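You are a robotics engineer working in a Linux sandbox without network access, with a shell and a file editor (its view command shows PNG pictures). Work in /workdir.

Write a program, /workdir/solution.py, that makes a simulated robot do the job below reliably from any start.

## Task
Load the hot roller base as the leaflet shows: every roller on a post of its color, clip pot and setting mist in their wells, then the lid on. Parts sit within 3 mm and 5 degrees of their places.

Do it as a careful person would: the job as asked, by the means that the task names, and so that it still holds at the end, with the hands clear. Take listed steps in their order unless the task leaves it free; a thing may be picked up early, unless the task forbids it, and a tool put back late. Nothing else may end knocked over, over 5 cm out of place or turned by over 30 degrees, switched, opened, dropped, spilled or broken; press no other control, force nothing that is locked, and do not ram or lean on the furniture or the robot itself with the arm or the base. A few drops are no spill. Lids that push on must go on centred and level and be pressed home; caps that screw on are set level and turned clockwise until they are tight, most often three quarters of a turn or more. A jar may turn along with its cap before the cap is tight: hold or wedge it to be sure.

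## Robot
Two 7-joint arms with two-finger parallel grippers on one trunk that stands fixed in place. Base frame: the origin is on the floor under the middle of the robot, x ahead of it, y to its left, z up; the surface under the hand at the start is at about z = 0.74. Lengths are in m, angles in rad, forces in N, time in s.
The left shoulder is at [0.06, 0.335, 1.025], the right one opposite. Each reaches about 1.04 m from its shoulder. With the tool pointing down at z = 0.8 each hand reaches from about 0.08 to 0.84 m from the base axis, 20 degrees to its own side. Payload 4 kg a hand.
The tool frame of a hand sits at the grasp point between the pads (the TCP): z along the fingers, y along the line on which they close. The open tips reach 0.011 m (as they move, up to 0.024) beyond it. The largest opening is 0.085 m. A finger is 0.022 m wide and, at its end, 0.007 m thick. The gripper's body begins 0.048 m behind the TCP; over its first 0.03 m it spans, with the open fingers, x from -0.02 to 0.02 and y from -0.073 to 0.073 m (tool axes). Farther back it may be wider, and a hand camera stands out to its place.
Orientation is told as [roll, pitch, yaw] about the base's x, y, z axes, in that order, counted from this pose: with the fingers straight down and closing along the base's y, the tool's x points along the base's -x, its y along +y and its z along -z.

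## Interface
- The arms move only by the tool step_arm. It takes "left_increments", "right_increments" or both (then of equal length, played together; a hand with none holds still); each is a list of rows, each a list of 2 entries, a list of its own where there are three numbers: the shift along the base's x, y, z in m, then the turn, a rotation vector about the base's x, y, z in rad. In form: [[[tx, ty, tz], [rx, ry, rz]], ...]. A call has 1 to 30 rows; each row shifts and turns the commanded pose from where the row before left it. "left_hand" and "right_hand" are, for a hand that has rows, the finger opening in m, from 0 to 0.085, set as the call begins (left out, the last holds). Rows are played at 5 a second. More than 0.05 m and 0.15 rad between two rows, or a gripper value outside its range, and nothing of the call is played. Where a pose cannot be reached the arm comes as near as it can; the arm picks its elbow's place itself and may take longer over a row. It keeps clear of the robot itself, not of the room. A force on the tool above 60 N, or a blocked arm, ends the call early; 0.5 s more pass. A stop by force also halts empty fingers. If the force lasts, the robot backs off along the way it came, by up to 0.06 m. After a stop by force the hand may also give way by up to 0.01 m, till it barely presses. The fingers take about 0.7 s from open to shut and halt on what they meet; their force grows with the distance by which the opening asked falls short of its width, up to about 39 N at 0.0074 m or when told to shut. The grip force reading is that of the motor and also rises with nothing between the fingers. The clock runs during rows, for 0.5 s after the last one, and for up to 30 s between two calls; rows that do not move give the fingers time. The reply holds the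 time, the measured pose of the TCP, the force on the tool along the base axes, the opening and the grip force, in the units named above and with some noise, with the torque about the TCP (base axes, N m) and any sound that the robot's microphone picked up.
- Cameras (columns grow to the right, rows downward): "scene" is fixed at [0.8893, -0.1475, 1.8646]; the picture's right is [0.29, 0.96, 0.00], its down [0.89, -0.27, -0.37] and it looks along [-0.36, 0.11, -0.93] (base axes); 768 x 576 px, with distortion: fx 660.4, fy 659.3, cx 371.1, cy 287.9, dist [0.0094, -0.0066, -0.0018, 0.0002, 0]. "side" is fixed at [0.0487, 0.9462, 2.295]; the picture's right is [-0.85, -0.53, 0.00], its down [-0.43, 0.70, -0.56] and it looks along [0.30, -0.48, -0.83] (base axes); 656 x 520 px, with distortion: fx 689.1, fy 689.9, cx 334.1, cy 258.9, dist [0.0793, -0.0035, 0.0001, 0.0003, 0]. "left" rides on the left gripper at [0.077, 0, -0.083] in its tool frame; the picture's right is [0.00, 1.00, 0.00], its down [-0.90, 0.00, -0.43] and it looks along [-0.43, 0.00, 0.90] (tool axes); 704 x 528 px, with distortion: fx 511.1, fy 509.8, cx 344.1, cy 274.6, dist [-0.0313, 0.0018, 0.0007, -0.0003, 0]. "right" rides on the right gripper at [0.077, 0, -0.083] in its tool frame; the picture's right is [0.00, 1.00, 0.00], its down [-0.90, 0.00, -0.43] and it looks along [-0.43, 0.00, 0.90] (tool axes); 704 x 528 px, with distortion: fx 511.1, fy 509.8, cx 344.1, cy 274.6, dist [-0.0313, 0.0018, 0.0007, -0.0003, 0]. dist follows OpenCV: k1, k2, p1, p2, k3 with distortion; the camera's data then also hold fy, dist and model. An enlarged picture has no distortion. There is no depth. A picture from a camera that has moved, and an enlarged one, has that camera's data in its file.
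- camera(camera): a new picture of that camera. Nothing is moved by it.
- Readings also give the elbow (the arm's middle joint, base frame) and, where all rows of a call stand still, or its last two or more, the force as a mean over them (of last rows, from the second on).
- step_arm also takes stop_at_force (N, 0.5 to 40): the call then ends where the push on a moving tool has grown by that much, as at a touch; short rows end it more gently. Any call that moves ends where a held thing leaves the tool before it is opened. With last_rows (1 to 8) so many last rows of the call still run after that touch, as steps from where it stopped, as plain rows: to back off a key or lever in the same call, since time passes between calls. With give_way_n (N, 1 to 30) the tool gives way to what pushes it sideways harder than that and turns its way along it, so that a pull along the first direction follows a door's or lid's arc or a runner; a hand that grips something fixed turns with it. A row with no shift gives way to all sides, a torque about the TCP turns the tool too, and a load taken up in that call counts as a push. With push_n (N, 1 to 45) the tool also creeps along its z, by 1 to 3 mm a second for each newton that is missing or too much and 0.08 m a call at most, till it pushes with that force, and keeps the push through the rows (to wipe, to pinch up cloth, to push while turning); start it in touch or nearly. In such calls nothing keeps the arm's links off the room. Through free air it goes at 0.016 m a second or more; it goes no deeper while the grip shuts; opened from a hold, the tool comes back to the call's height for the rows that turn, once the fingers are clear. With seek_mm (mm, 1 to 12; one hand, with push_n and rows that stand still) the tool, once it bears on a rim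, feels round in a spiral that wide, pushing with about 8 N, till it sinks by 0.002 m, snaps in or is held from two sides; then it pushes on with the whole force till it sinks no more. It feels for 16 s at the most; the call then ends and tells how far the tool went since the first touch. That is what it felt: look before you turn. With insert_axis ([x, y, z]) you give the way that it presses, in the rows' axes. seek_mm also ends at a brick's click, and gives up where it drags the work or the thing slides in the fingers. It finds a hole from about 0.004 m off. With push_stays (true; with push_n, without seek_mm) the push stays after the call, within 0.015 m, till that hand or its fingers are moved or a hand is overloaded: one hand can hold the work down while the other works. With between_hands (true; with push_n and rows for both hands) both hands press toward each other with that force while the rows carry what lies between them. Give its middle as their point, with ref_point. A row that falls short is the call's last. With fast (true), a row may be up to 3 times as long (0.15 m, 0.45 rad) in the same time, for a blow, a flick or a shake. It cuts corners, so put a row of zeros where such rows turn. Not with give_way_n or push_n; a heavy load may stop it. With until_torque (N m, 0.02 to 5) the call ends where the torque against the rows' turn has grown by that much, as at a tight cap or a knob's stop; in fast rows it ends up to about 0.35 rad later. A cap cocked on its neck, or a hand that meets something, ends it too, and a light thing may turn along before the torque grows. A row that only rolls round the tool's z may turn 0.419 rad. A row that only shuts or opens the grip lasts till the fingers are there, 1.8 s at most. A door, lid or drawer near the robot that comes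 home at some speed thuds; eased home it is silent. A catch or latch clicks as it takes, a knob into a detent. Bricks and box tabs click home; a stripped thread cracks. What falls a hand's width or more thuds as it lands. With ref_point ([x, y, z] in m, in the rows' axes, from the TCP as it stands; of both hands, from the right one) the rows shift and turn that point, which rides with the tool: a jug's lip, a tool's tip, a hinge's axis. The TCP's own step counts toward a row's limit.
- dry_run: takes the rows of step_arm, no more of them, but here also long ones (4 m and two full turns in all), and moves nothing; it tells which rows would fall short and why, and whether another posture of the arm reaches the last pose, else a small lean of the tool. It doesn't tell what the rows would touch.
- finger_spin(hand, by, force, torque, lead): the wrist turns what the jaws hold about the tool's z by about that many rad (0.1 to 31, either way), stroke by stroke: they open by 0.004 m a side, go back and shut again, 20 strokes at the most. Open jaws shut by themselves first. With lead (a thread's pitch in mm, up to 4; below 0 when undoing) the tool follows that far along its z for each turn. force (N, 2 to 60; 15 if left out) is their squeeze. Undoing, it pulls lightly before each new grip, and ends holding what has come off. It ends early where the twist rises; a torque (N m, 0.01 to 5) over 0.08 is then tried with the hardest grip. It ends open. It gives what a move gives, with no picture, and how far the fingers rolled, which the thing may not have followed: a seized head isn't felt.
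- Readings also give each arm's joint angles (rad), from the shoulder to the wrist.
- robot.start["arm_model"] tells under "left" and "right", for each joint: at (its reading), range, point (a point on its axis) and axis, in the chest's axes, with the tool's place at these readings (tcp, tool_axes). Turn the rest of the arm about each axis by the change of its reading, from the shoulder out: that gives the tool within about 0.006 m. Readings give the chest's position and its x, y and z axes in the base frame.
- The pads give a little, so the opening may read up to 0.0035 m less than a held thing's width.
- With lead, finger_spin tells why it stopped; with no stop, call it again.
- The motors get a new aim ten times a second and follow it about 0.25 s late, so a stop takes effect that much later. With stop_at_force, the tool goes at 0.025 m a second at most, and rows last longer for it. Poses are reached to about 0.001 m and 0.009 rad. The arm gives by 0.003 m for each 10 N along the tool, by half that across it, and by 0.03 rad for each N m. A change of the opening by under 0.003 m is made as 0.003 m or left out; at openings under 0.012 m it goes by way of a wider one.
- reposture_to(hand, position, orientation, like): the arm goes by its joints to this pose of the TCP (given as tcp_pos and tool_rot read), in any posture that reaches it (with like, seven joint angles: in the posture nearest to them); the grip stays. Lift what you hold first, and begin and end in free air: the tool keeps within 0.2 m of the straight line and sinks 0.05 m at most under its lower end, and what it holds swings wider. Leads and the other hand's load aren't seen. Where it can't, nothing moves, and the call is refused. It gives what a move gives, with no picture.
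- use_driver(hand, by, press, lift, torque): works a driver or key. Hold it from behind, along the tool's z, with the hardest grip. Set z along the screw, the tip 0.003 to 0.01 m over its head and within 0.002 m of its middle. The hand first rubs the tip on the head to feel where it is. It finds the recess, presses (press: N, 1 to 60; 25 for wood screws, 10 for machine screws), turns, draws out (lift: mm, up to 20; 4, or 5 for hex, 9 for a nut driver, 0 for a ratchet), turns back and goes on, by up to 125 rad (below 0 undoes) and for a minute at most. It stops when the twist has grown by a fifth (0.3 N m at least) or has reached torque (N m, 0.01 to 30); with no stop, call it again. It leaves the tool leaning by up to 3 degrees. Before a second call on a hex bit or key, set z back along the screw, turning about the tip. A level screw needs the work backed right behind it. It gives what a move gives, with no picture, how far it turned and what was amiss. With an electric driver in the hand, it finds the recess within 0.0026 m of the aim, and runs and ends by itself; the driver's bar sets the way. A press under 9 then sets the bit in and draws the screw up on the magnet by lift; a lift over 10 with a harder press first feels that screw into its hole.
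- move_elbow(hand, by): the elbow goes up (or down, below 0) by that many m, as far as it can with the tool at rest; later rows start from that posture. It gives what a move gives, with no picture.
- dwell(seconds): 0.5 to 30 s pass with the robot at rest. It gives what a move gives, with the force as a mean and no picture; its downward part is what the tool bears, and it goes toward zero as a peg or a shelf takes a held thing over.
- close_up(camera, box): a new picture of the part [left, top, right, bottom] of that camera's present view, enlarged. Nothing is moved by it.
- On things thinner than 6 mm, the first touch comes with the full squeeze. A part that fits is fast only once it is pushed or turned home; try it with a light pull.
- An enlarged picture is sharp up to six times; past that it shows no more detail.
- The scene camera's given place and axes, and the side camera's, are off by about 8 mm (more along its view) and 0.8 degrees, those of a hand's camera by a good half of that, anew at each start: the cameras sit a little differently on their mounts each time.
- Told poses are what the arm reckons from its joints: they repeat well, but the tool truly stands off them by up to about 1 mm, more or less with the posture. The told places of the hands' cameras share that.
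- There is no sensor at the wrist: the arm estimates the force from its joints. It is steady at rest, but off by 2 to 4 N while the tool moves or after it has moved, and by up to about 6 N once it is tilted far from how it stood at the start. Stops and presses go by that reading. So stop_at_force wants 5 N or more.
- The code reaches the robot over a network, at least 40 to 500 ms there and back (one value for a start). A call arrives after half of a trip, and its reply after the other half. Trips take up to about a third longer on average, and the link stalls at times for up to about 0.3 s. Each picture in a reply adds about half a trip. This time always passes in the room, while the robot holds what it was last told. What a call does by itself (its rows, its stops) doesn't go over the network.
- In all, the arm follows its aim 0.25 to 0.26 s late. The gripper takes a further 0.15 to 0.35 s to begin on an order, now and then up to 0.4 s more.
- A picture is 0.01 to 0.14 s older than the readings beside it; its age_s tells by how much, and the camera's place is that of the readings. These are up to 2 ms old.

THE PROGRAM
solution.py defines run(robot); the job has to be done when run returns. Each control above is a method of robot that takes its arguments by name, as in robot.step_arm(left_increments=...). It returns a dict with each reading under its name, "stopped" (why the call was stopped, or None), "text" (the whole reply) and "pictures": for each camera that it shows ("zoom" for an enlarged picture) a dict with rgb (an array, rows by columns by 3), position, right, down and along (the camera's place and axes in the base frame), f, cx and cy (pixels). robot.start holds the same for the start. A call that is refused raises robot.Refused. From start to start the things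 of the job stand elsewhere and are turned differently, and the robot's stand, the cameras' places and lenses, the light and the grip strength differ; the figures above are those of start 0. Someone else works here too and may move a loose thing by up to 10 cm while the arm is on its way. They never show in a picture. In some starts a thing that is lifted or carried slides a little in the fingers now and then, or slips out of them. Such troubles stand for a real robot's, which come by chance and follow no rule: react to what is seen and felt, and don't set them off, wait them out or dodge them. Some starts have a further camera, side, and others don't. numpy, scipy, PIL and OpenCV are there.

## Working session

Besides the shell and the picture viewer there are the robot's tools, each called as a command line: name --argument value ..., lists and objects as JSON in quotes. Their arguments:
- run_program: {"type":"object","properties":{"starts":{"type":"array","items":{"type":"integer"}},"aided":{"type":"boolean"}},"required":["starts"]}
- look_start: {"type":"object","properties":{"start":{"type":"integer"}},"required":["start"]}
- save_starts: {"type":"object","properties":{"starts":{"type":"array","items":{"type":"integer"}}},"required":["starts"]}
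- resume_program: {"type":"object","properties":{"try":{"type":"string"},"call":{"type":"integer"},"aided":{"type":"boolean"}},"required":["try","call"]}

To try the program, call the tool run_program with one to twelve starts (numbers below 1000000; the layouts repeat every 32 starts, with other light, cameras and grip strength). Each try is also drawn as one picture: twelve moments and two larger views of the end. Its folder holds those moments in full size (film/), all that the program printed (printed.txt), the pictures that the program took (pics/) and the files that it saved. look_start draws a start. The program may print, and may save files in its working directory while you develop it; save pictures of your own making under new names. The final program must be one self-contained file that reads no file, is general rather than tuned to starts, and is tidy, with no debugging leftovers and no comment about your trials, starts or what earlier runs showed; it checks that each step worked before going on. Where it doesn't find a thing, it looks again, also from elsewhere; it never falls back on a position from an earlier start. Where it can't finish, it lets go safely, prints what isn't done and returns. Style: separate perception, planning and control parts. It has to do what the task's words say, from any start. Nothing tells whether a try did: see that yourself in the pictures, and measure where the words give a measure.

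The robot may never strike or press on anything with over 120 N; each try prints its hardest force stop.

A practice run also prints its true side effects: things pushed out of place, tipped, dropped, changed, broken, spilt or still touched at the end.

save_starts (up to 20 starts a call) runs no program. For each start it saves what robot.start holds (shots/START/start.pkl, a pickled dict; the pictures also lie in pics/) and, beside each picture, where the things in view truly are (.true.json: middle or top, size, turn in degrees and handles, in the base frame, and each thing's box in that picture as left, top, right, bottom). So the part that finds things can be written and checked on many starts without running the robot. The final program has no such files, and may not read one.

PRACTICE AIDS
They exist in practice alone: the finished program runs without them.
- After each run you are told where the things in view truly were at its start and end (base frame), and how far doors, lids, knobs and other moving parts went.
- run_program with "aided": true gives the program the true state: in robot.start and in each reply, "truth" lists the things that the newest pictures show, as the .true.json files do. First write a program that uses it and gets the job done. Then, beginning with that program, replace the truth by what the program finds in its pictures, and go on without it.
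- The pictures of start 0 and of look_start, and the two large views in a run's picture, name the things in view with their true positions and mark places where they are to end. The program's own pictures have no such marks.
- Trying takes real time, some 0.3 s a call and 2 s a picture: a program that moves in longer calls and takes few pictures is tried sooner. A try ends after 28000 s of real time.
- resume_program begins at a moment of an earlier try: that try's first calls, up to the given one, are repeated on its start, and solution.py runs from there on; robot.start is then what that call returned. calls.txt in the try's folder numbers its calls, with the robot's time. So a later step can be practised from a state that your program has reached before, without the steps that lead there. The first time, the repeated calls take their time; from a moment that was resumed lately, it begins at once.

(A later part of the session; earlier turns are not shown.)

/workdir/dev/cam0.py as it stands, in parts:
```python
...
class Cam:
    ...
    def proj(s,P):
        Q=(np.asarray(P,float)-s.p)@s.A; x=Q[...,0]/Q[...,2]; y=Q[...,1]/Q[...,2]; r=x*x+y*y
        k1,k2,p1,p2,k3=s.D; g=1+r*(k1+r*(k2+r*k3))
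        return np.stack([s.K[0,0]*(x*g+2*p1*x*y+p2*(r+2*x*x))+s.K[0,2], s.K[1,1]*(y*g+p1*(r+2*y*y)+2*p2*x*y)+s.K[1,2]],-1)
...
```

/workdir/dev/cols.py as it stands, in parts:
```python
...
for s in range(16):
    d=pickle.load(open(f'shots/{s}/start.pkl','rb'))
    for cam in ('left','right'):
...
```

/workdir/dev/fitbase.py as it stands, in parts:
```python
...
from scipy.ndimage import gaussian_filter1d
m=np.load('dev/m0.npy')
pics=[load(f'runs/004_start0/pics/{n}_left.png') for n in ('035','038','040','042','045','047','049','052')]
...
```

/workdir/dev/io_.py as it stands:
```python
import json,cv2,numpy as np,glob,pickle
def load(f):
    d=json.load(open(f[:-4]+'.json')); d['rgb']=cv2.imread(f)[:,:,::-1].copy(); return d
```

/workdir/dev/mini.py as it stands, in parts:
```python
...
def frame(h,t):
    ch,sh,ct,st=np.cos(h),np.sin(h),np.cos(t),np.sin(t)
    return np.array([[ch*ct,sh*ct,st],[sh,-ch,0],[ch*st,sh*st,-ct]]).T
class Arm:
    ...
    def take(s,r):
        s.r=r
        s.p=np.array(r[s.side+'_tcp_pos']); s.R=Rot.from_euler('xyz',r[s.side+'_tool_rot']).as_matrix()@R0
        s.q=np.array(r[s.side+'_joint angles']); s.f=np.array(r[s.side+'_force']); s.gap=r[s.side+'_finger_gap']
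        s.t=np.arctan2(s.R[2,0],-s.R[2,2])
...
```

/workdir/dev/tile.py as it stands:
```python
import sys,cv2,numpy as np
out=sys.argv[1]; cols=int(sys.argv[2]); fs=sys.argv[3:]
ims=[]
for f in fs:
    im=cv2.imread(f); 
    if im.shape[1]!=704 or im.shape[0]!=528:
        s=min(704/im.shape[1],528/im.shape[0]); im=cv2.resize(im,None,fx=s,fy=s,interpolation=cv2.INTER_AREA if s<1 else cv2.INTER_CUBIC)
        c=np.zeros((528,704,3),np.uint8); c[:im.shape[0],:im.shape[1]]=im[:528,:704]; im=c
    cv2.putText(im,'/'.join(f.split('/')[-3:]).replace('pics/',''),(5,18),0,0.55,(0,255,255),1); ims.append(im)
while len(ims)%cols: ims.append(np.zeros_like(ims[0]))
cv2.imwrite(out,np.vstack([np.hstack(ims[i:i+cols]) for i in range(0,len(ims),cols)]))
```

```bash
cd /workdir; F=($(ls runs/006_start14/pics/*.png | tail -n +5)); G=($(ls runs/006_start11/pics/*.png | tail -n +5)); H=($(ls runs/006_start8/pics/*.png | tail -n +5)); python3 dev/tile.py dev/t.png 3 ${F[@]:1:2} ${F[@]:4:4} ${G[0]} ${G[3]} ${G[7]};  python3 dev/tile.py dev/t2.png 3 ${F[@]:9:6} ${H[@]:11:3}
```

```text
(no output)
```

View /workdir/dev/t.png

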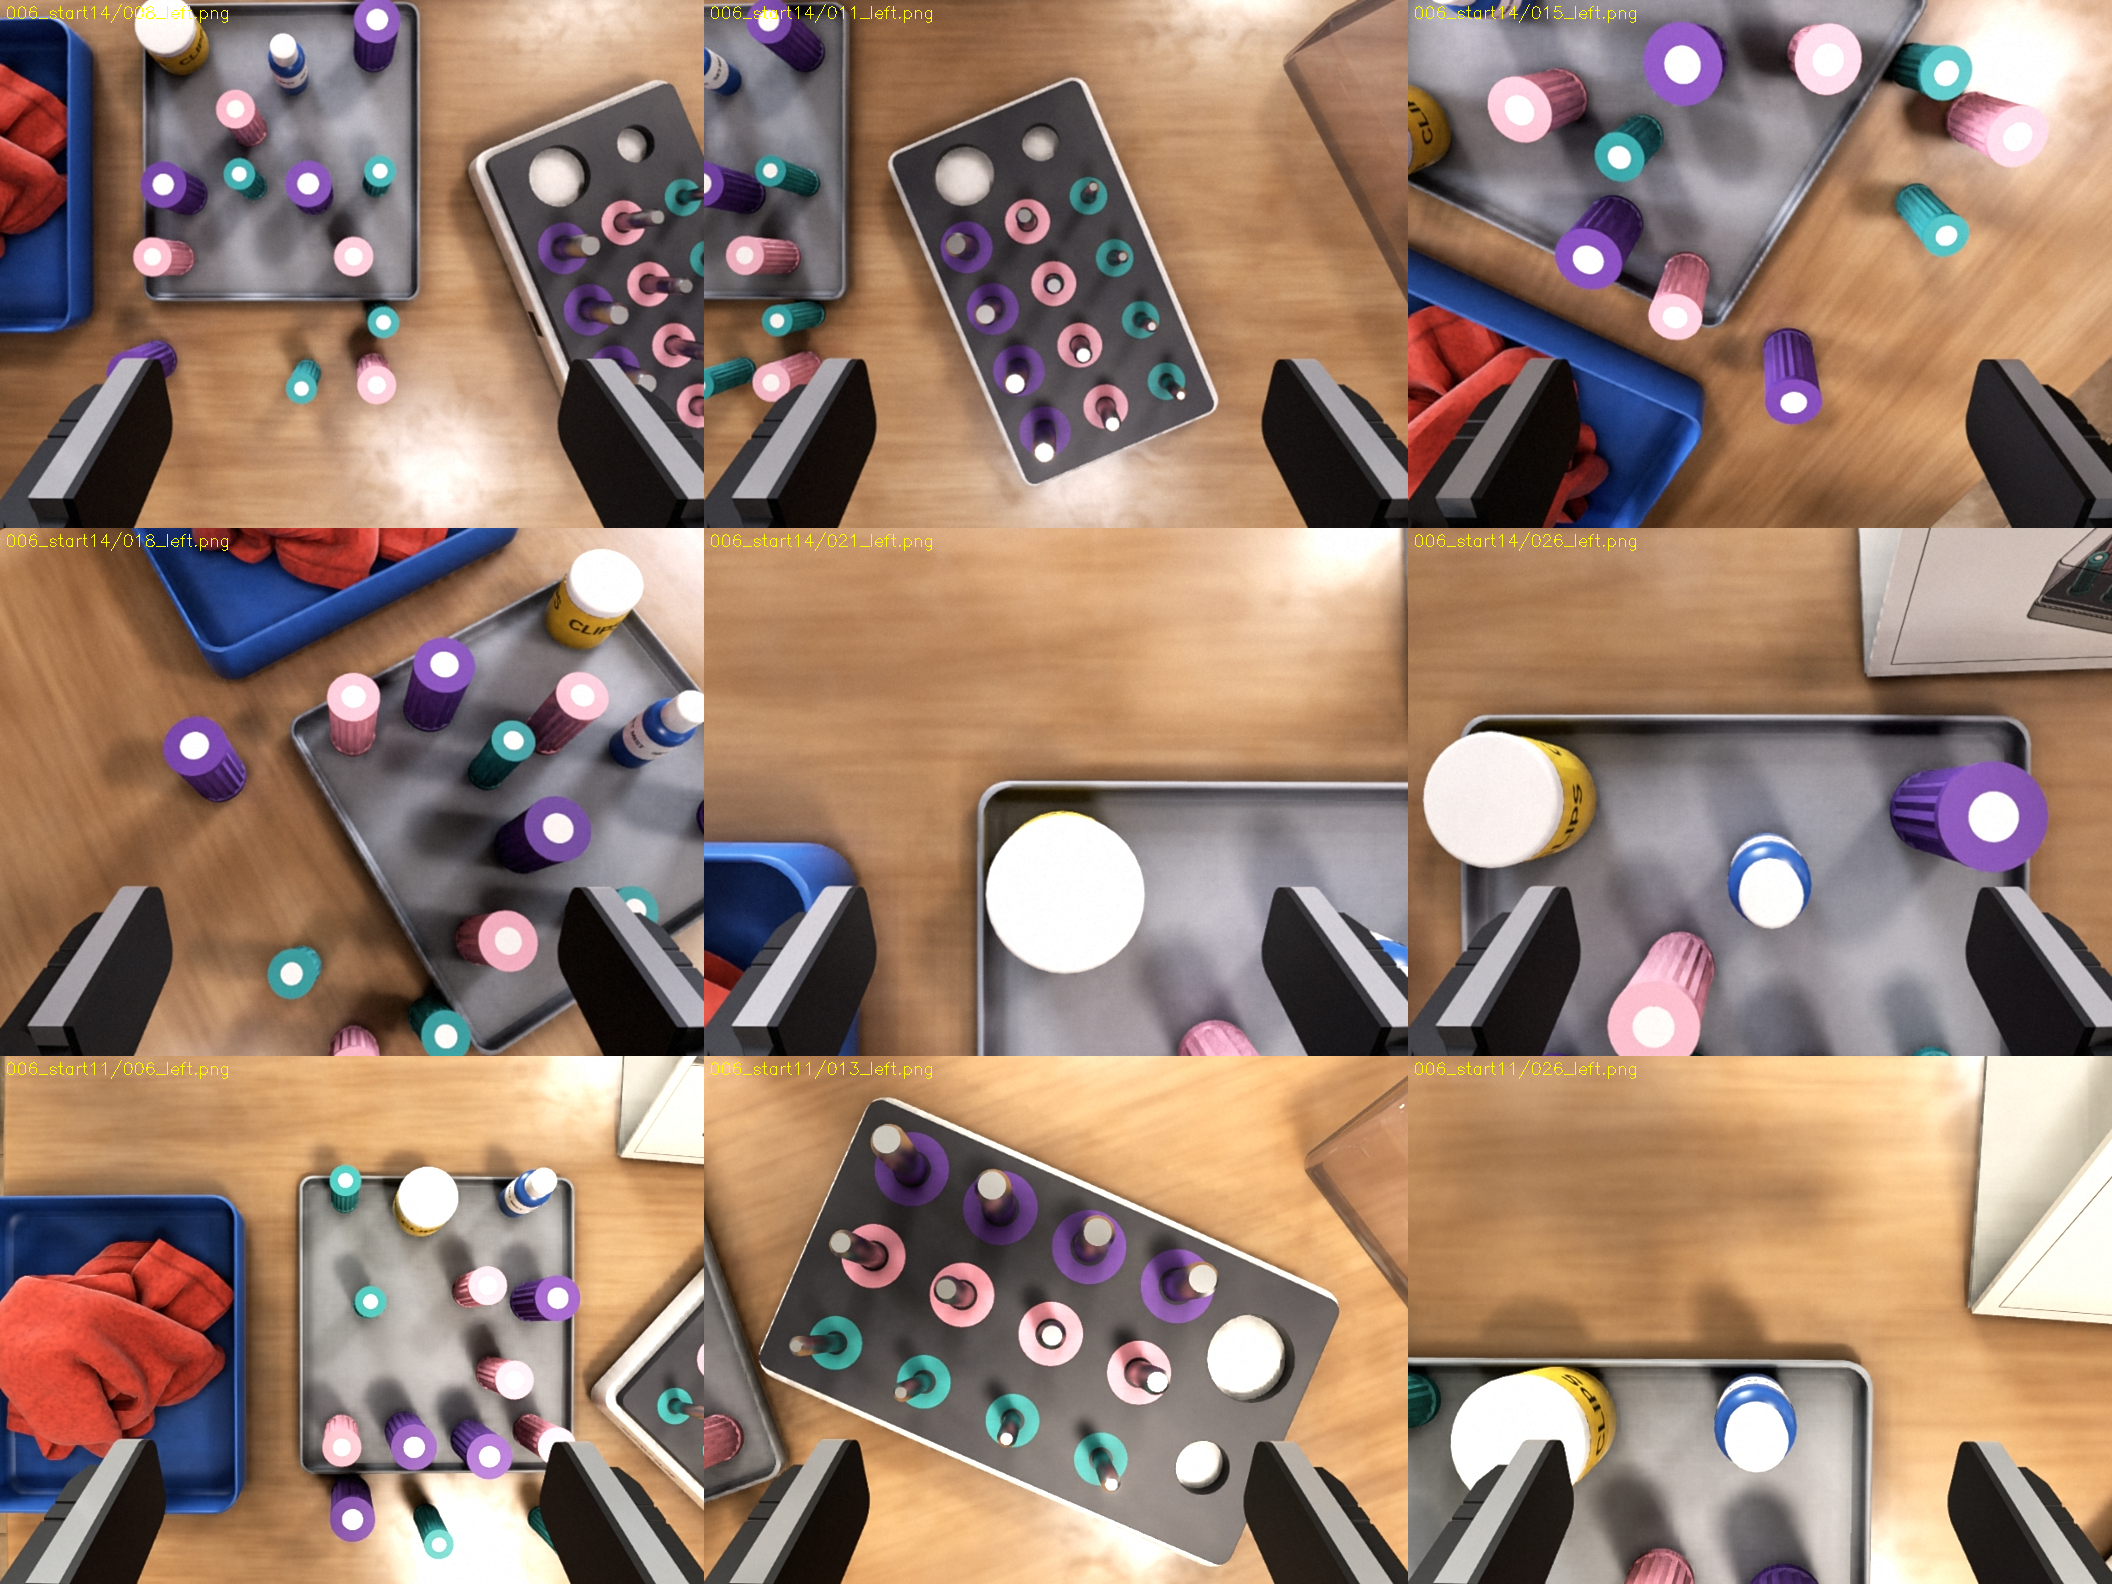

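View /workdir/dev/t2.png

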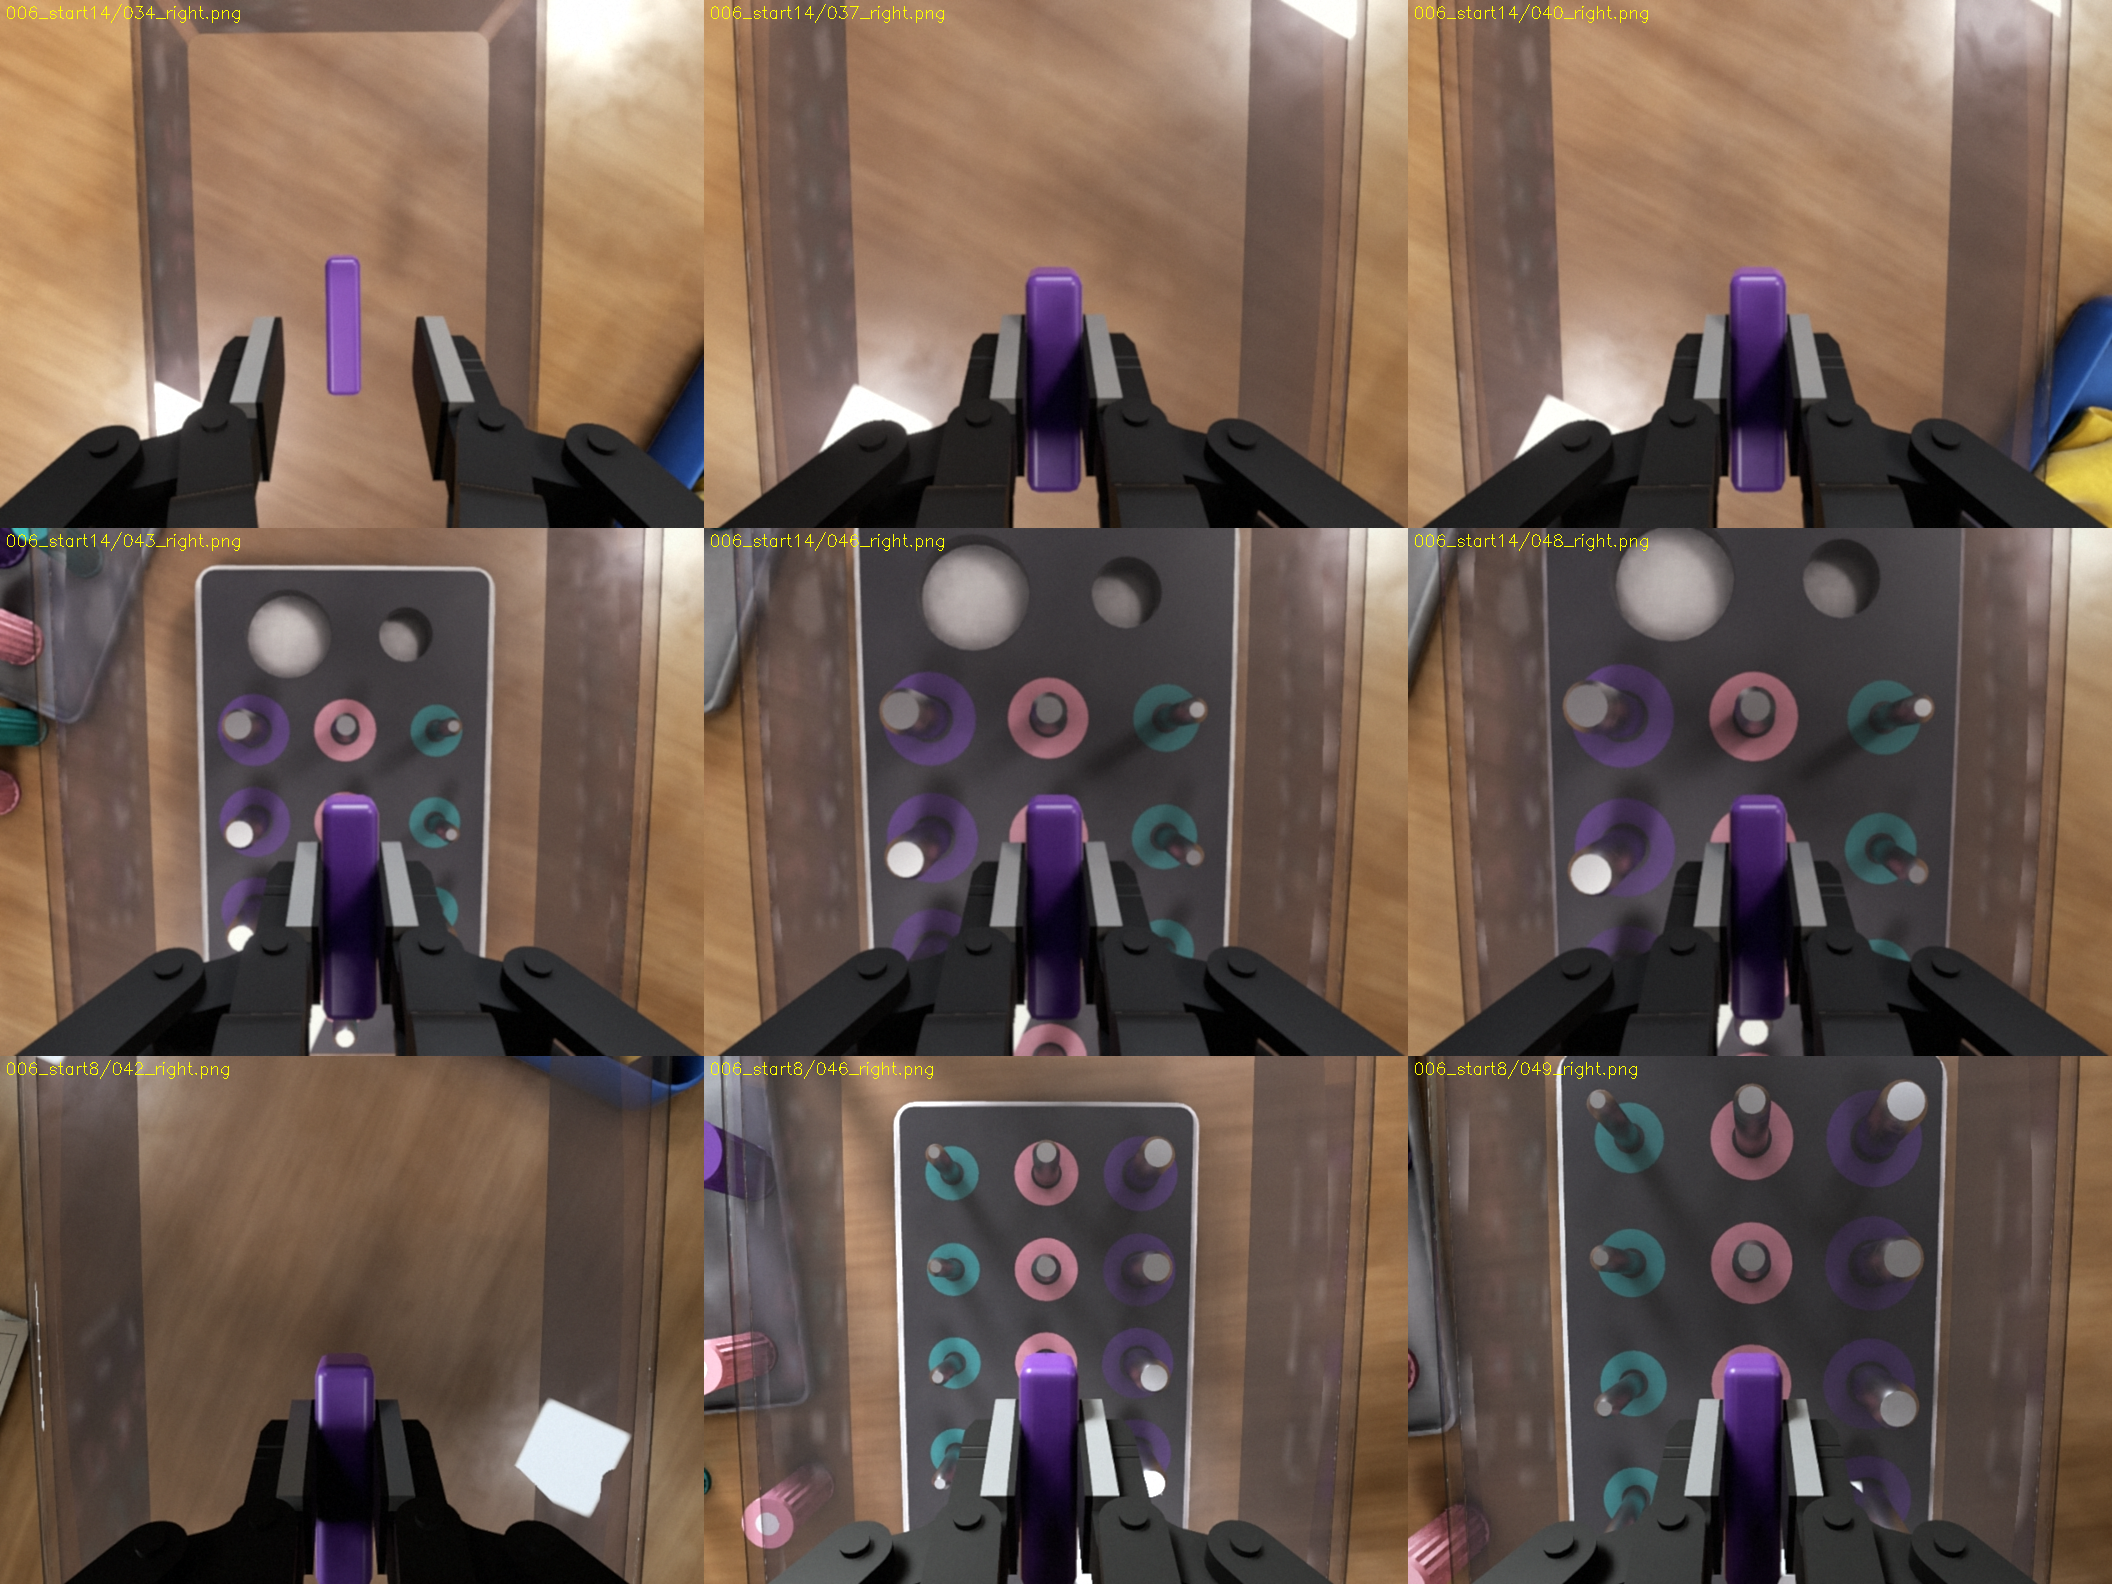

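```bash
cd /workdir; cat > dev/meas.py <<'E'
import sys; sys.path.insert(0,'dev')
from io_ import *; from cam0 import *
R0=np.diag([-1.,1.,-1.])
for s in range(16):
    d=pickle.load(open(f'shots/{s}/start.pkl','rb')); o=[]
    for h in ('left','right'):
        R=Rot.from_euler('xyz',d[h+'_tool_rot']).as_matrix()@R0; p=d['pictures'][h]
        o.append(f"{((p['position']-d[h+'_tcp_pos'])@R*1000).round(0)} {(p['along']@R).round(2)} {(p['right']@R).round(2)} {p['f']} {p['cx']} {p['cy']}")
    print(s,*o)
m=np.load('dev/m0.npy')
def vert(f,p,w,z0,z1,m,k=5000,t=None):
    d=load(f); c=Cam(d,m); p=np.array(p); v=p-c.p[:2]; v/=np.linalg.norm(v); t=np.array([v[1],-v[0]]) if t is None else np.array(t)
    S,Z=np.meshgrid(np.arange(-w,w,1/k),np.arange(z1,z0,-1/k))
    uv=c.proj(np.stack([p[0]+S*t[0],p[1]+S*t[1],Z],-1)).astype(np.float32)
    im=cv2.remap(d['rgb'],uv[...,0],uv[...,1],cv2.INTER_CUBIC)[:,:,::-1]; im=(255*(im/255.)**0.7).astype(np.uint8).copy()
    for q in range(-int(w*100)*10,int(w*1000)+1,10):
        x=int((q*0.001+w)*k); cv2.line(im,(x,0),(x,im.shape[0]),(0,160,0),1); cv2.putText(im,str(q),(x,12),0,0.4,(0,0,255))
    for q in range(740,int(z1*1000),10):
        y=int((z1-q*0.001)*k); cv2.line(im,(0,y),(im.shape[1],y),(0,160,0),1); cv2.putText(im,str(q),(0,y),0,0.4,(0,0,255))
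    return im
a=vert('runs/005_start0/pics/117_left.png',[0.738,0.207],0.025,0.735,0.835,m)
b=vert('runs/005_start0/pics/020_right.png',[0.71,0.41],0.035,0.735,0.835,np.zeros(7))
c=vert('runs/005_start0/pics/020_right.png',[0.55,0.50],0.08,0.735,0.835,np.zeros(7),t=[1,0])
cv2.imwrite('dev/t.png',np.hstack([a,b,c]))
# bin corner and leaflet from two views
E
python3 dev/meas.py
```

```text
0 [ 78.  -0. -84.] [-0.43 -0.    0.9 ] [0. 1. 0.] 511.1 344.1 274.6 [ 77.  -0. -83.] [-0.43 -0.    0.9 ] [0. 1. 0.] 511.1 344.1 274.6
1 [ 78.   0. -83.] [-0.43  0.    0.9 ] [ 0.  1. -0.] 511.1 344.1 274.6 [ 77.  -1. -83.] [-0.43  0.    0.9 ] [ 0.  1. -0.] 511.1 344.1 274.6
2 [ 76.   1. -84.] [-0.43 -0.    0.9 ] [0. 1. 0.] 511.1 344.1 274.6 [ 77.   0. -83.] [-0.43 -0.    0.9 ] [0. 1. 0.] 511.1 344.1 274.6
3 [ 77.  -1. -83.] [-0.43 -0.    0.9 ] [-0.  1.  0.] 511.1 344.1 274.6 [ 76.   0. -83.] [-0.43 -0.    0.9 ] [-0.  1.  0.] 511.1 344.1 274.6
4 [ 77.   1. -83.] [-0.43  0.    0.9 ] [0. 1. 0.] 511.1 344.1 274.6 [ 78.   0. -83.] [-0.43  0.    0.9 ] [0. 1. 0.] 511.1 344.1 274.6
5 [ 77.   0. -83.] [-0.43  0.    0.9 ] [ 0.  1. -0.] 511.1 344.1 274.6 [ 77.  -0. -83.] [-0.43  0.    0.9 ] [0. 1. 0.] 511.1 344.1 274.6
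6 [ 77.  -1. -83.] [-0.43  0.    0.9 ] [-0.  1. -0.] 511.1 344.1 274.6 [ 76.   0. -83.] [-0.43 -0.    0.9 ] [-0.  1. -0.] 511.1 344.1 274.6
7 [ 77.  -1. -83.] [-0.43  0.    0.9 ] [-0.  1. -0.] 511.1 344.1 274.6 [ 76.  -0. -83.] [-0.43  0.    0.9 ] [ 0.  1. -0.] 511.1 344.1 274.6
8 [ 76.  -0. -83.] [-0.43  0.    0.9 ] [ 0.  1. -0.] 511.1 344.1 274.6 [ 77.   0. -83.] [-0.43  0.    0.9 ] [0. 1. 0.] 511.1 344.1 274.6
9 [ 77.  -1. -83.] [-0.43  0.    0.9 ] [0. 1. 0.] 511.1 344.1 274.6 [ 76.   0. -83.] [-0.43 -0.    0.9 ] [0. 1. 0.] 511.1 344.1 274.6
10 [ 77.   1. -83.] [-0.43  0.    0.9 ] [0. 1. 0.] 511.1 344.1 274.6 [ 81.   0. -82.] [-0.43 -0.    0.9 ] [-0.  1.  0.] 511.1 344.1 274.6
11 [ 76.   0. -83.] [-0.43  0.    0.9 ] [-0.  1. -0.] 511.1 344.1 274.6 [ 77.   1. -83.] [-0.43  0.    0.9 ] [ 0.  1. -0.] 511.1 344.1 274.6
12 [ 76.   0. -83.] [-0.43  0.    0.9 ] [ 0.  1. -0.] 511.1 344.1 274.6 [ 77.   0. -83.] [-0.43  0.    0.9 ] [ 0.  1. -0.] 511.1 344.1 274.6
13 [ 77.  -1. -83.] [-0.43  0.    0.9 ] [-0.  1. -0.] 511.1 344.1 274.6 [ 76.  -0. -83.] [-0.43  0.    0.9 ] [-0.  1. -0.] 511.1 344.1 274.6
14 [ 76.   0. -83.] [-0.43 -0.    0.9 ] [-0.  1.  0.] 511.1 344.1 274.6 [ 76.   1. -82.] [-0.43 -0.    0.9 ] [-0.  1.  0.] 511.1 344.1 274.6
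15 [ 76.  -1. -83.] [-0.43  0.    0.9 ] [-0.  1. -0.] 511.1 344.1 274.6 [ 79.   0. -82.] [-0.43 -0.    0.9 ] [-0.  1.  0.] 511.1 344.1 274.6
```

View /workdir/dev/t.png

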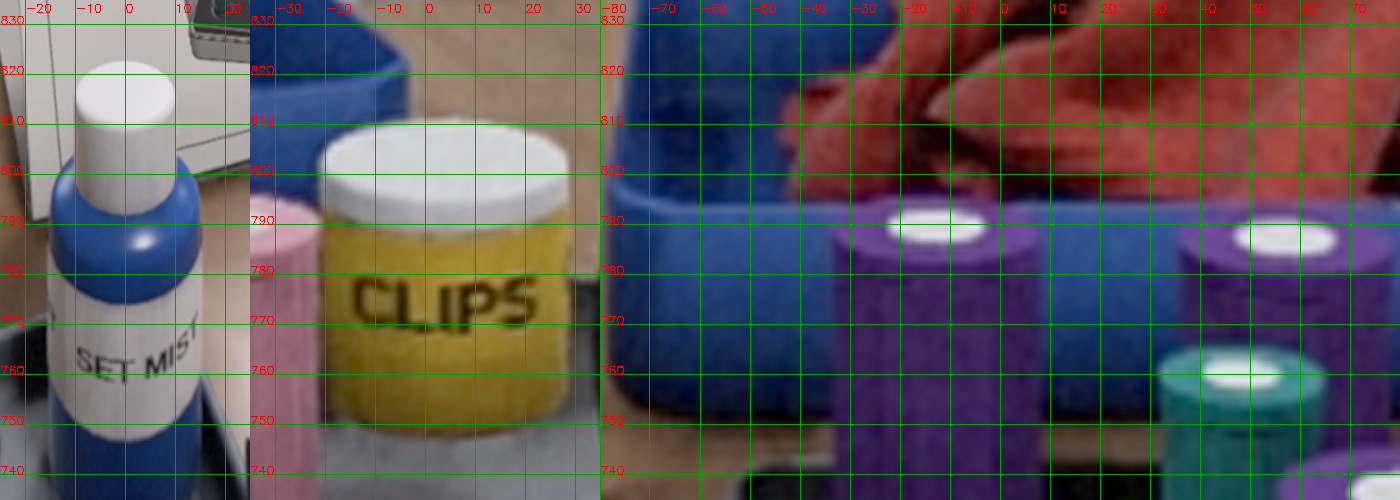

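```bash
mkdir -p /workdir/src; cd /workdir/src; cat > a_model.py <<'E'
"""Load a hot roller base as its leaflet shows.

The order is the leaflet's: large, medium and small rollers, clip pot, setting mist, lid.
The file has five parts: the model of the set and of the hand, perception, planning,
control, and the job that ties them together. Lengths are in m, angles in rad.
"""
from dataclasses import dataclass, field

import cv2
import numpy as np
from scipy.optimize import least_squares
from scipy.spatial.transform import Rotation

# ======================================================================================
# Model: geometry, the parts of the set, the hand
# ======================================================================================

UP = np.array([0.0, 0.0, 1.0])
deg = np.radians


def unit(vector):
    return vector / np.maximum(np.linalg.norm(vector, axis=-1, keepdims=True), 1e-12)


def wrap(angle, middle=0.0, period=2 * np.pi):
    """The equivalent angle that lies nearest to middle."""
    return (angle - middle + period / 2) % period - period / 2 + middle


def turn(rotation_vector):
    return Rotation.from_rotvec(rotation_vector).as_matrix()


def spokes(count):
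    """Level unit vectors, evenly spread round the z axis."""
    angle = np.arange(count) * 2 * np.pi / count
    return np.c_[np.cos(angle), np.sin(angle), np.zeros(count)]


class Pose:
    """A frame: its origin p and its axes, the columns of R."""

    def __init__(self, p, R=None):
        self.p = np.array(p, float)
        self.R = np.eye(3) if R is None else np.array(R, float)

    @classmethod
    def level(cls, p, yaw):
        return cls(p, turn(UP * yaw))

    def __matmul__(self, other):
        return Pose(self.apply(other.p), self.R @ other.R)

    def inverse(self):
        return Pose(-self.p @ self.R, self.R.T)

    def apply(self, points):
        return np.asarray(points, float) @ self.R.T + self.p

    def local(self, points):
        return (np.asarray(points, float) - self.p) @ self.R

    def shifted(self, shift):
        return Pose(self.p + shift, self.R)

    def at_height(self, z):
        return Pose([self.p[0], self.p[1], z], self.R)

    def angle_to(self, other):
        return Rotation.from_matrix(self.R.T @ other.R).magnitude()

    @property
    def axis(self):
        return self.R[:, 2]

    @property
    def yaw(self):
        return np.arctan2(self.R[1, 0], self.R[0, 0])

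    @property
    def lean(self):
        return np.arccos(np.clip(self.R[2, 2], -1, 1))


@dataclass(frozen=True, eq=False)
class Kind:
    """A round part. Its frame sits in the middle of its top, z pointing up its axis."""
    name: str
    colour: str
    radius: float
    height: float
    mark: float         # radius of the white dot or cap on top
    cap: float          # height of that cap; 0 for a printed dot
    grip: float         # how far under the top the hand takes it
    post: float         # radius of the post that it goes on; 0 for a well
    bands: tuple = ()   # (from, to, radius, colour) down the axis, unless it is a plain roller

    @property
    def sections(self):
        return self.bands or ((0.0, self.height, self.radius, self.colour),)


LARGE = Kind("large roller", "purple", 0.0185, 0.062, 0.0086, 0.0, 0.008, 0.009)
MEDIUM = Kind("medium roller", "pink", 0.0155, 0.062, 0.0072, 0.0, 0.008, 0.007)
SMALL = Kind("small roller", "teal", 0.0125, 0.062, 0.0058, 0.0, 0.008, 0.005)
POT = Kind("clip pot", "yellow", 0.025, 0.048, 0.025, 0.008, 0.004, 0.0,
           ((0.0, 0.008, 0.025, "white"), (0.008, 0.048, 0.0245, "yellow")))
MIST = Kind("setting mist", "blue", 0.015, 0.072, 0.010, 0.017, 0.020, 0.0,
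            ((0.0, 0.017, 0.010, "white"), (0.020, 0.030, 0.0145, "blue"),
             (0.030, 0.056, 0.015, "white"), (0.056, 0.071, 0.0145, "blue")))
KINDS = (LARGE, MEDIUM, SMALL, POT, MIST)

# The base's frame sits in the middle of its dark deck, x pointing toward the wells.
TABLE_GUESS = 0.74
DECK_HEIGHT = 0.046
DECK_STEP = 0.012
DECK_HALF = np.array([0.150, 0.085])
BASE_HALF = np.array([0.158, 0.093])
POST_HEIGHT = 0.048
RING_MARGIN = 0.003
WELL_MARGIN = 0.001

# The lid's frame sits in the middle of its handle's top, x along the handle.
LID_HEIGHT = 0.108
LID_HALF = np.array([0.1555, 0.0905])
LID_WALL = 0.0025
HANDLE_HALF = np.array([0.030, 0.007])
HANDLE_HEIGHT = 0.022
LID_ON_BASE = Pose([0, 0, LID_HEIGHT - DECK_STEP])


@dataclass(frozen=True, eq=False)
class Slot:
    """A post or a well of the base."""
    kind: Kind
    x: float
    y: float

    @property
    def mouth(self):
        return np.array([self.x, self.y, 0.0])

    @property
    def entry(self):
        """Height over the deck at which a part's foot first meets the slot."""
        return POST_HEIGHT if self.kind.post else 0.0

    @property
    def seat(self):
        """Where the top of a seated part is."""
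        return self.mouth + UP * (self.kind.height - (0.0 if self.kind.post else DECK_STEP))


SLOTS = tuple(Slot(kind, x, y) for kind, y in ((LARGE, 0.055), (MEDIUM, 0.0), (SMALL, -0.055))
              for x in (-0.112, -0.056, 0.0, 0.056)) + (Slot(POT, 0.1128, 0.0342), Slot(MIST, 0.1128, -0.0358))


@dataclass(eq=False)
class Thing:
    """A loose round part, with the lines of sight on which its top has been seen."""
    kind: Kind
    pose: Pose
    sights: list = field(default_factory=list)

    @property
    def upright(self):
        return self.pose.lean < deg(12)

    @property
    def middle(self):
        return self.pose.apply(-UP * self.kind.height / 2)


@dataclass
class Scene:
    """What is known of the table."""
    base: Pose = None
    lid: Pose = None
    filled: set = field(default_factory=set)
    things: list = field(default_factory=list)
    clutter: np.ndarray = field(default_factory=lambda: np.zeros((0, 4)))

    @property
    def table(self):
        return TABLE_GUESS if self.base is None else self.base.p[2] - DECK_HEIGHT

    def seated(self, slot):
        return Thing(slot.kind, self.base @ Pose(slot.seat))

    def base_columns(self):
        """Posts and seated parts as rows of x, y, top, radius."""
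        rows = []
        for slot in SLOTS:
            if slot in self.filled:
                rows.append([*self.base.apply(slot.seat), slot.kind.radius])
            elif slot.kind.post:
                rows.append([*self.base.apply(slot.mouth + UP * POST_HEIGHT), slot.kind.post])
        return np.array(rows)

    def loose_columns(self, without=None):
        """Loose parts as rows of x, y, top, radius; one that lies takes several rows."""
        rows = []
        for thing in self.things:
            kind = thing.kind
            if thing is without:
                continue
            if thing.upright:
                rows.append([*thing.pose.p, kind.radius])
                continue
            for depth in np.linspace(0.003, kind.height - 0.003, 5):
                rows.append([*(thing.pose.apply(-UP * depth) + UP * kind.radius), kind.radius])
        return np.array(rows).reshape(-1, 4)


FULL_OPENING = 0.085
CAMERA_IN_TOOL = np.array([0.077, 0.0, -0.083])
CAMERA_LEAN = deg(25.5)
FINGERS_DOWN = np.diag([1.0, -1.0, -1.0])


def tool_axes(heading, tilt, roll=0.0):
    """Tool axes with the camera toward heading and the fingers leaning that way by tilt."""
    return Rotation.from_euler("ZXY", [heading, roll, -tilt]).as_matrix() @ FINGERS_DOWN


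def tool_angles(axes):
    heading, roll, pitch = Rotation.from_matrix(axes @ FINGERS_DOWN).as_euler("ZXY")
    return np.array([heading, -pitch, roll])


def finger_reach(opening):
    """How far the finger tips stand beyond the grasp point."""
    return np.interp(opening, [0, 0.025, 0.04, 0.06, 0.085], [0.024, 0.023, 0.0215, 0.018, 0.011])


def finger_slabs(opening):
    """One finger as slabs: (half width in x, inner y, outer y, z) from its tip back."""
    y, z = opening / 2, finger_reach(opening)
    return np.array([[0.011, y, y + 0.007, z], [0.011, y, y + 0.008, z - 0.006],
                     [0.012, y, y + 0.0135, z - 0.008], [0.0135, y, y + 0.016, z - 0.030],
                     [0.0135, y, y + 0.028, z - 0.040], [0.019, y, y + 0.033, z - 0.050],
                     [0.020, 0.01, 0.058 + 0.35 * y, -0.070]])
E
cat > b_perception.py <<'E'


# ======================================================================================
# Perception
# ======================================================================================

# colour: (middle hue, half width in degrees, least and most saturation)
HUES = {"purple": (275, 27, 0.22, 1.0), "pink": (342, 24, 0.05, 0.70), "teal": (177, 27, 0.22, 1.0),
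        "blue": (224, 20, 0.38, 1.0), "yellow": (47, 12, 0.62, 1.0), "red": (4, 10, 0.70, 1.0)}
# colour: weights of red, green and blue in a measure that falls at the colour's edge
CONTRASTS = {"purple": (0, -1, 1), "pink": (0.5, -1, 0.5), "teal": (-1, 1, 0), "blue": (-1, 0, 1),
             "yellow": (0, 1, -1), "dark": (-0.6, -0.4, 0), "tint": (-1.4, -1, 0)}


def has_colour(rgb, colour):
    """Which of these colour values count as the named colour."""
    if colour == "tint":
        return np.ones(rgb.shape[:-1], bool)
    hsv = cv2.cvtColor(np.ascontiguousarray(rgb, np.float32).reshape(-1, 1, 3), cv2.COLOR_RGB2HSV)
    hue, saturation, value = np.moveaxis(hsv.reshape(rgb.shape), -1, 0)
    if colour == "white":
        return (saturation < 0.2) & (value > 55)
    if colour == "dark":
        return (saturation * value < 26) & (value < 190)
    middle, spread, least, most = HUES[colour]
    return ((np.abs(wrap(hue - middle, 0, 360)) < spread) & (saturation >= least)
            & (saturation <= most) & (saturation * value > 9))


def contrast(rgb, colour):
    return rgb.min(-1) if colour == "white" else rgb @ np.float32(CONTRASTS[colour])


def white_balance(pictures):
    """Gains that make the greyish parts of these pictures grey."""
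    pixels = np.concatenate([cv2.blur(picture["rgb"], (5, 5))[::4, ::4].reshape(-1, 3) for picture in pictures])
    pixels = pixels[(pixels.max(1) < 248) & (pixels.max(1) > 45)].astype(np.float32)
    gains = np.ones(3, np.float32)
    for limit in (0.22, 0.14, 0.10):
        balanced = pixels * gains
        grey = pixels[np.ptp(balanced, axis=1) < limit * balanced.max(1)]
        if len(grey) > 200:
            gains = (grey.mean() / grey.mean(0)).astype(np.float32)
    return gains


class Lens:
    """Where a picture was taken from, corrected by the camera's mount, and how it projects."""

    def __init__(self, picture, mount):
        told = Rotation.from_matrix(np.array([picture[name] for name in ("right", "down", "along")]).T)
        self.pose = Pose(picture["position"], told.as_matrix()) @ Pose(mount[:3], turn(mount[3:]))
        self.focal = np.array([picture["f"], picture.get("fy", picture["f"])])
        self.centre = np.array([picture["cx"], picture["cy"]])
        self.distortion = np.array(picture.get("dist", np.zeros(5)), float)

    def project(self, points):
        local = self.pose.local(points)
        flat = np.clip(local[..., :2] / np.maximum(local[..., 2:], 0.004), -2.5, 2.5)
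        x, y = flat[..., 0], flat[..., 1]
        k1, k2, p1, p2, k3 = self.distortion
        r2 = np.minimum(x * x + y * y, 1.2)
        gain = 1 + r2 * (k1 + r2 * (k2 + r2 * k3))
        bent = np.stack([x * gain + 2 * p1 * x * y + p2 * (r2 + 2 * x * x),
                         y * gain + 2 * p2 * x * y + p1 * (r2 + 2 * y * y)], -1)
        return bent * self.focal + self.centre

    def rays(self, pixels):
        flat = (np.asarray(pixels, float).reshape(-1, 1, 2) - self.centre) / self.focal
        flat = cv2.undistortPoints(flat, np.eye(3), self.distortion).reshape(-1, 2)
        return unit(np.c_[flat, np.ones(len(flat))] @ self.pose.R.T)

    def slide_to(self, points, z):
        """The points at height z that lie on the same lines of sight."""
        way = np.asarray(points) - self.pose.p
        return self.pose.p + way * (z - self.pose.p[2]) / np.minimum(way[..., 2:], -1e-3)

    def scale(self, points):
        """Pixels to the metre at these points."""
        return self.focal[0] / np.maximum(self.pose.local(points)[..., 2], 0.02)


class View(Lens):
    """A picture of a hand camera, with the part of it that the hand does not hide."""

    def __init__(self, picture, mount, gains, tool, opening):
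        super().__init__(picture, mount)
        self.picture, self.tool = picture, tool
        raw = cv2.GaussianBlur(picture["rgb"].astype(np.float32), (0, 0), 0.8)
        clipped = np.clip((raw.min(-1, keepdims=True) - 215) / 35, 0, 1)
        self.rgb = raw * (gains + (1 - gains) * clipped)
        self.free = np.zeros(raw.shape[:2], np.uint8)
        self.free[2:-2, 2:-2] = 1
        slabs = finger_slabs(opening)
        for side in (1, -1):
            for pair in zip(slabs, slabs[1:]):
                self.fill(self.free, tool.apply([[sign * x, side * y, z] for x, inner, outer, z in pair
                                                 for sign in (1, -1) for y in (inner, outer)]), 0)
        self._masks = {}

    def fill(self, image, points, value):
        """Paint the outline of a convex body."""
        hull = cv2.convexHull(self.project(points).astype(np.float32))
        cv2.fillConvexPoly(image, np.round(hull * 8).astype(np.int32), value, shift=3)

    def hide(self, points):
        """Leave a convex body, such as a held part, out of what is looked at."""
        self.fill(self.free, points, 0)

    def mask(self, colour):
        if colour not in self._masks:
            self._masks[colour] = has_colour(self.rgb, colour)
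        return self._masks[colour]

    def sample(self, pixels):
        """Colours at these pixels, and whether the pixels are in free view."""
        grid = np.asarray(pixels, np.float32)
        grid = grid if grid.ndim == 3 else grid[None]
        rgb = cv2.remap(self.rgb, grid, None, cv2.INTER_LINEAR)
        free = cv2.remap(self.free, grid, None, cv2.INTER_NEAREST) > 0
        return rgb.reshape(*np.shape(pixels)[:-1], 3), free.reshape(np.shape(pixels)[:-1])

    def shows(self, points):
        return self.sample(self.project(np.reshape(points, (-1, 3))))[1]

    def from_above(self, z, step):
        """The picture laid onto a level plane: points, their colours, and which are in view."""
        rows, columns = self.free.shape
        corners = self.rays([[0, 0], [columns, 0], [0, rows], [columns, rows]])
        reach = np.clip(self.slide_to(self.pose.p + corners, z) - self.pose.p, -0.45, 0.45) + self.pose.p
        x, y = np.meshgrid(*(np.arange(reach[:, i].min(), reach[:, i].max() + 8 * step, step) for i in (0, 1)))
        points = np.stack([x, y, np.full_like(x, z)], -1)
        return (points, *self.sample(self.project(points)))


# ---- fitting outlines to edges --------------------------------------------------------

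@dataclass
class Edge:
    """Points on a body's outline, in its frame, with the colour that lies inside."""
    points: np.ndarray
    outward: np.ndarray
    colour: str
    along: np.ndarray = None

    def __post_init__(self):
        if self.along is None:
            self.along = np.cross(UP, self.outward)

    def only(self, keep):
        return Edge(self.points[keep], self.outward[keep], self.colour, self.along[keep])

    def faces(self, eye):
        return np.sum((eye - self.points) * self.outward, 1) > 0

    def wall(self, eye, height):
        """The outline of a wall that reaches down from here: its foot where it faces the eye."""
        return Edge(self.points - np.outer(self.faces(eye), UP * height), self.outward, self.colour)


def circle(centre, radius, colour, count=48):
    return Edge(centre + radius * spokes(count), spokes(count), colour)


def rectangle(half, z, colour, corner, spacing):
    points, outward = [], []
    for across, along in ((0, 1), (1, 0)):
        length = half[along] - corner
        for side in (1, -1):
            for offset in np.linspace(-length, length, max(4, int(2 * length / spacing))):
                points.append(np.eye(3)[across] * side * half[across] + np.eye(3)[along] * offset + UP * z)
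                outward.append(np.eye(3)[across] * side)
    return Edge(np.array(points), np.array(outward), colour)


def behind_columns(eye, points, columns):
    """Which points are hidden from the eye by upright columns (x, y, top, radius)."""
    if columns is None or len(columns) == 0:
        return np.zeros(len(points), bool)
    way = (eye - points)[:, None, :]
    to_column = columns[None, :, :2] - points[:, None, :2]
    rise = (columns[None, :, 2] - points[:, None, 2]) / np.maximum(way[..., 2], 1e-3)
    nearest = np.sum(to_column * way[..., :2], -1) / np.maximum(np.sum(way[..., :2] ** 2, -1), 1e-9)
    share = np.clip(nearest, 0, np.maximum(rise, 0))
    distance = np.linalg.norm(to_column - share[..., None] * way[..., :2], axis=-1)
    return np.any((distance < columns[:, 3] + 0.0005) & (rise > 0.004), 1)


def find_edge(view, pose, edge, reach):
    """Look across an outline for its edge.

    Returns, for the points in free view: the points, the outline's normals in the picture,
    the pixels of the edge, and whether an edge was found there.
    """
    world = pose.apply(edge.points)
    pixels = view.project(world)
    along = unit(view.project(world + 1e-4 * edge.along @ pose.R.T) - pixels)
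    normals = np.c_[along[:, 1], -along[:, 0]]
    outward = view.project(world + 1e-4 * edge.outward @ pose.R.T) - pixels
    normals *= np.where(np.sum(normals * outward, 1) < 0, -1, 1)[:, None]
    margin = 3
    span = max(2, int(np.ceil(reach * np.median(view.scale(world))))) + margin
    offsets = np.arange(-span, span + 1)
    rgb, free = view.sample(pixels[:, None] + offsets[:, None] * normals[:, None])
    level = contrast(rgb, edge.colour)
    fall = -cv2.sepFilter2D(level, -1, np.float32([-1, -2, 0, 2, 1]) / 8, np.float32([1]))
    inner = np.arange(margin, len(offsets) - margin)
    valid = (has_colour(rgb[:, inner - margin], edge.colour) & free[:, inner - margin] & free[:, inner + margin]
             & (level[:, inner - margin] - level[:, inner + margin] > 7)
             & (fall[:, inner] >= fall[:, inner - 1]) & (fall[:, inner] > fall[:, inner + 1]))
    merit = np.where(valid, fall[:, inner] / (1 + 0.5 * (offsets[inner] / span) ** 2), 0)
    best, row = inner[merit.argmax(1)], np.arange(len(world))
    before, peak, after = (fall[row, best + i] for i in (-1, 0, 1))
    shift = offsets[best] + np.clip(0.5 * (before - after) / np.minimum(before - 2 * peak + after, -1e-6), -1, 1)
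    seen = free[:, span - margin] & free[:, span + margin]
    return edge.points[seen], normals[seen], (pixels + shift[:, None] * normals)[seen], (merit.max(1) > 0)[seen]


@dataclass
class Fit:
    pose: Pose
    hits: np.ndarray    # for each part of the outline, the points that lie on an edge
    seen: np.ndarray    # and the points that are in view
    spread: np.ndarray  # how uncertain the three shifts and three turns are

    def support(self, parts=slice(None)):
        return np.sum(self.hits[parts]) / max(np.sum(self.seen[parts]), 12)


def fit_outline(views, outline, guess, freedom, reaches, axes=np.eye(3), columns=None):
    """Move a body until its outline lies on the edges in the views.

    outline(eye) lists its edges as seen from a point in its frame. freedom tells how far it
    may be from the guess: three shifts along the given axes and three turns about them.
    """
    freedom = np.asarray(freedom, float)
    state, information = np.zeros(6), np.eye(6)

    def pose_at(x):
        step = x * freedom
        return Pose(guess.p + axes @ step[:3], turn(axes @ step[3:]) @ guess.R)

    def errors(x):
        pose = pose_at(x)
        return np.concatenate([np.zeros(0)] + [np.sum((view.project(pose.apply(points)) - pixels) * normals, 1)
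                                               for view, _, points, normals, pixels in found])

    for reach in reaches:
        pose, found, seen = pose_at(state), [], 0
        for view in views:
            edges = outline(pose.local(view.pose.p))
            counts = np.zeros(len(edges))
            for index, edge in enumerate(edges):
                edge = edge.only(~behind_columns(view.pose.p, pose.apply(edge.points), columns))
                if len(edge.points):
                    points, normals, pixels, good = find_edge(view, pose, edge, reach)
                    counts[index] = len(good)
                    found.append((view, index, points[good], normals[good], pixels[good]))
            seen = seen + counts
        coarse = max(0.8, 0.5 * reach * views[0].scale(pose.p))
        for tolerance in np.geomspace(coarse, max(0.6, coarse / 4), 4):
            error = errors(state)
            slopes = np.array([errors(state + 1e-3 * axis) - error for axis in np.eye(6)]).T * 1e3
            weight = 1 / (1 + (error / tolerance) ** 2) / tolerance ** 2
            information = slopes.T @ (slopes * weight[:, None]) + np.eye(6)
            state = state - np.linalg.solve(information, slopes.T @ (weight * error) + state)
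    parts = np.concatenate([np.zeros(0, int)] + [np.full(len(item[2]), item[1]) for item in found])
    hits = np.bincount(parts[np.abs(errors(state)) < 1.3], minlength=len(seen))
    return Fit(pose_at(state), hits, seen, np.sqrt(np.diag(np.linalg.inv(information))) * freedom)


FIXED = 1e-6


# ---- the base -------------------------------------------------------------------------

def base_outline(filled):
    deck = rectangle(DECK_HALF, 0.0, "dark", 0.012, 0.004)

    def outline(eye):
        edges = [deck.wall(eye, DECK_STEP)]
        for slot in SLOTS:
            if slot in filled:
                continue
            if slot.kind.post:
                edges.append(circle(slot.mouth, slot.kind.radius + RING_MARGIN, slot.kind.colour, 32))
            else:
                rim = circle(slot.mouth, slot.kind.radius + WELL_MARGIN, "white")
                edges.append(rim.only(rim.faces(eye)))
        return edges
    return outline


def track_base(view, scene, guess, shift, free_tilt=False):
    """Fit the base near a guess that may be off by about shift."""
    tilt = 0.02 if free_tilt else FIXED
    freedom = [shift, shift, shift if free_tilt else 0.0005, tilt, tilt, shift / 0.15]
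    reaches = [r for r in (0.012, 0.007, 0.004) if r < 2.1 * shift] + [0.0025, 0.0012]
    columns = np.vstack([Scene(guess, filled=scene.filled).base_columns(), scene.loose_columns()])
    return fit_outline([view], base_outline(scene.filled), guess, freedom, reaches, columns=columns)


def find_base(view, scene, free_tilt=False):
    """Search a whole view for the pattern of coloured rings on the dark deck."""
    step = 0.004
    points, rgb, free = view.from_above(scene.table + DECK_HEIGHT, step / 2)
    points = points[::2, ::2]

    def share(colour, size):
        blurred = cv2.blur((has_colour(rgb, colour) & free).astype(np.float32), (size, size))
        return np.ascontiguousarray(blurred[::2, ::2])

    shares = {kind.colour: share(kind.colour, 15) for kind in (LARGE, MEDIUM, SMALL)}
    shares["dark"] = 0.3 * share("dark", 5)
    probes = [(slot.mouth, slot.kind.colour) for slot in SLOTS if slot.kind.post]
    probes += [(np.array([x, y, 0]), "dark") for x in (-0.14, 0.085, 0.14) for y in (-0.072, 0.0, 0.072)]
    padded = {colour: np.pad(image, 45) for colour, image in shares.items()}
    rows, columns = points.shape[:2]
    guesses = []
    for yaw in np.arange(0, 2 * np.pi, deg(3)):
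        score, rotation = 0, turn(UP * yaw)
        for place, colour in probes:
            dx, dy = np.round((rotation @ place)[:2] / step).astype(int) + 45
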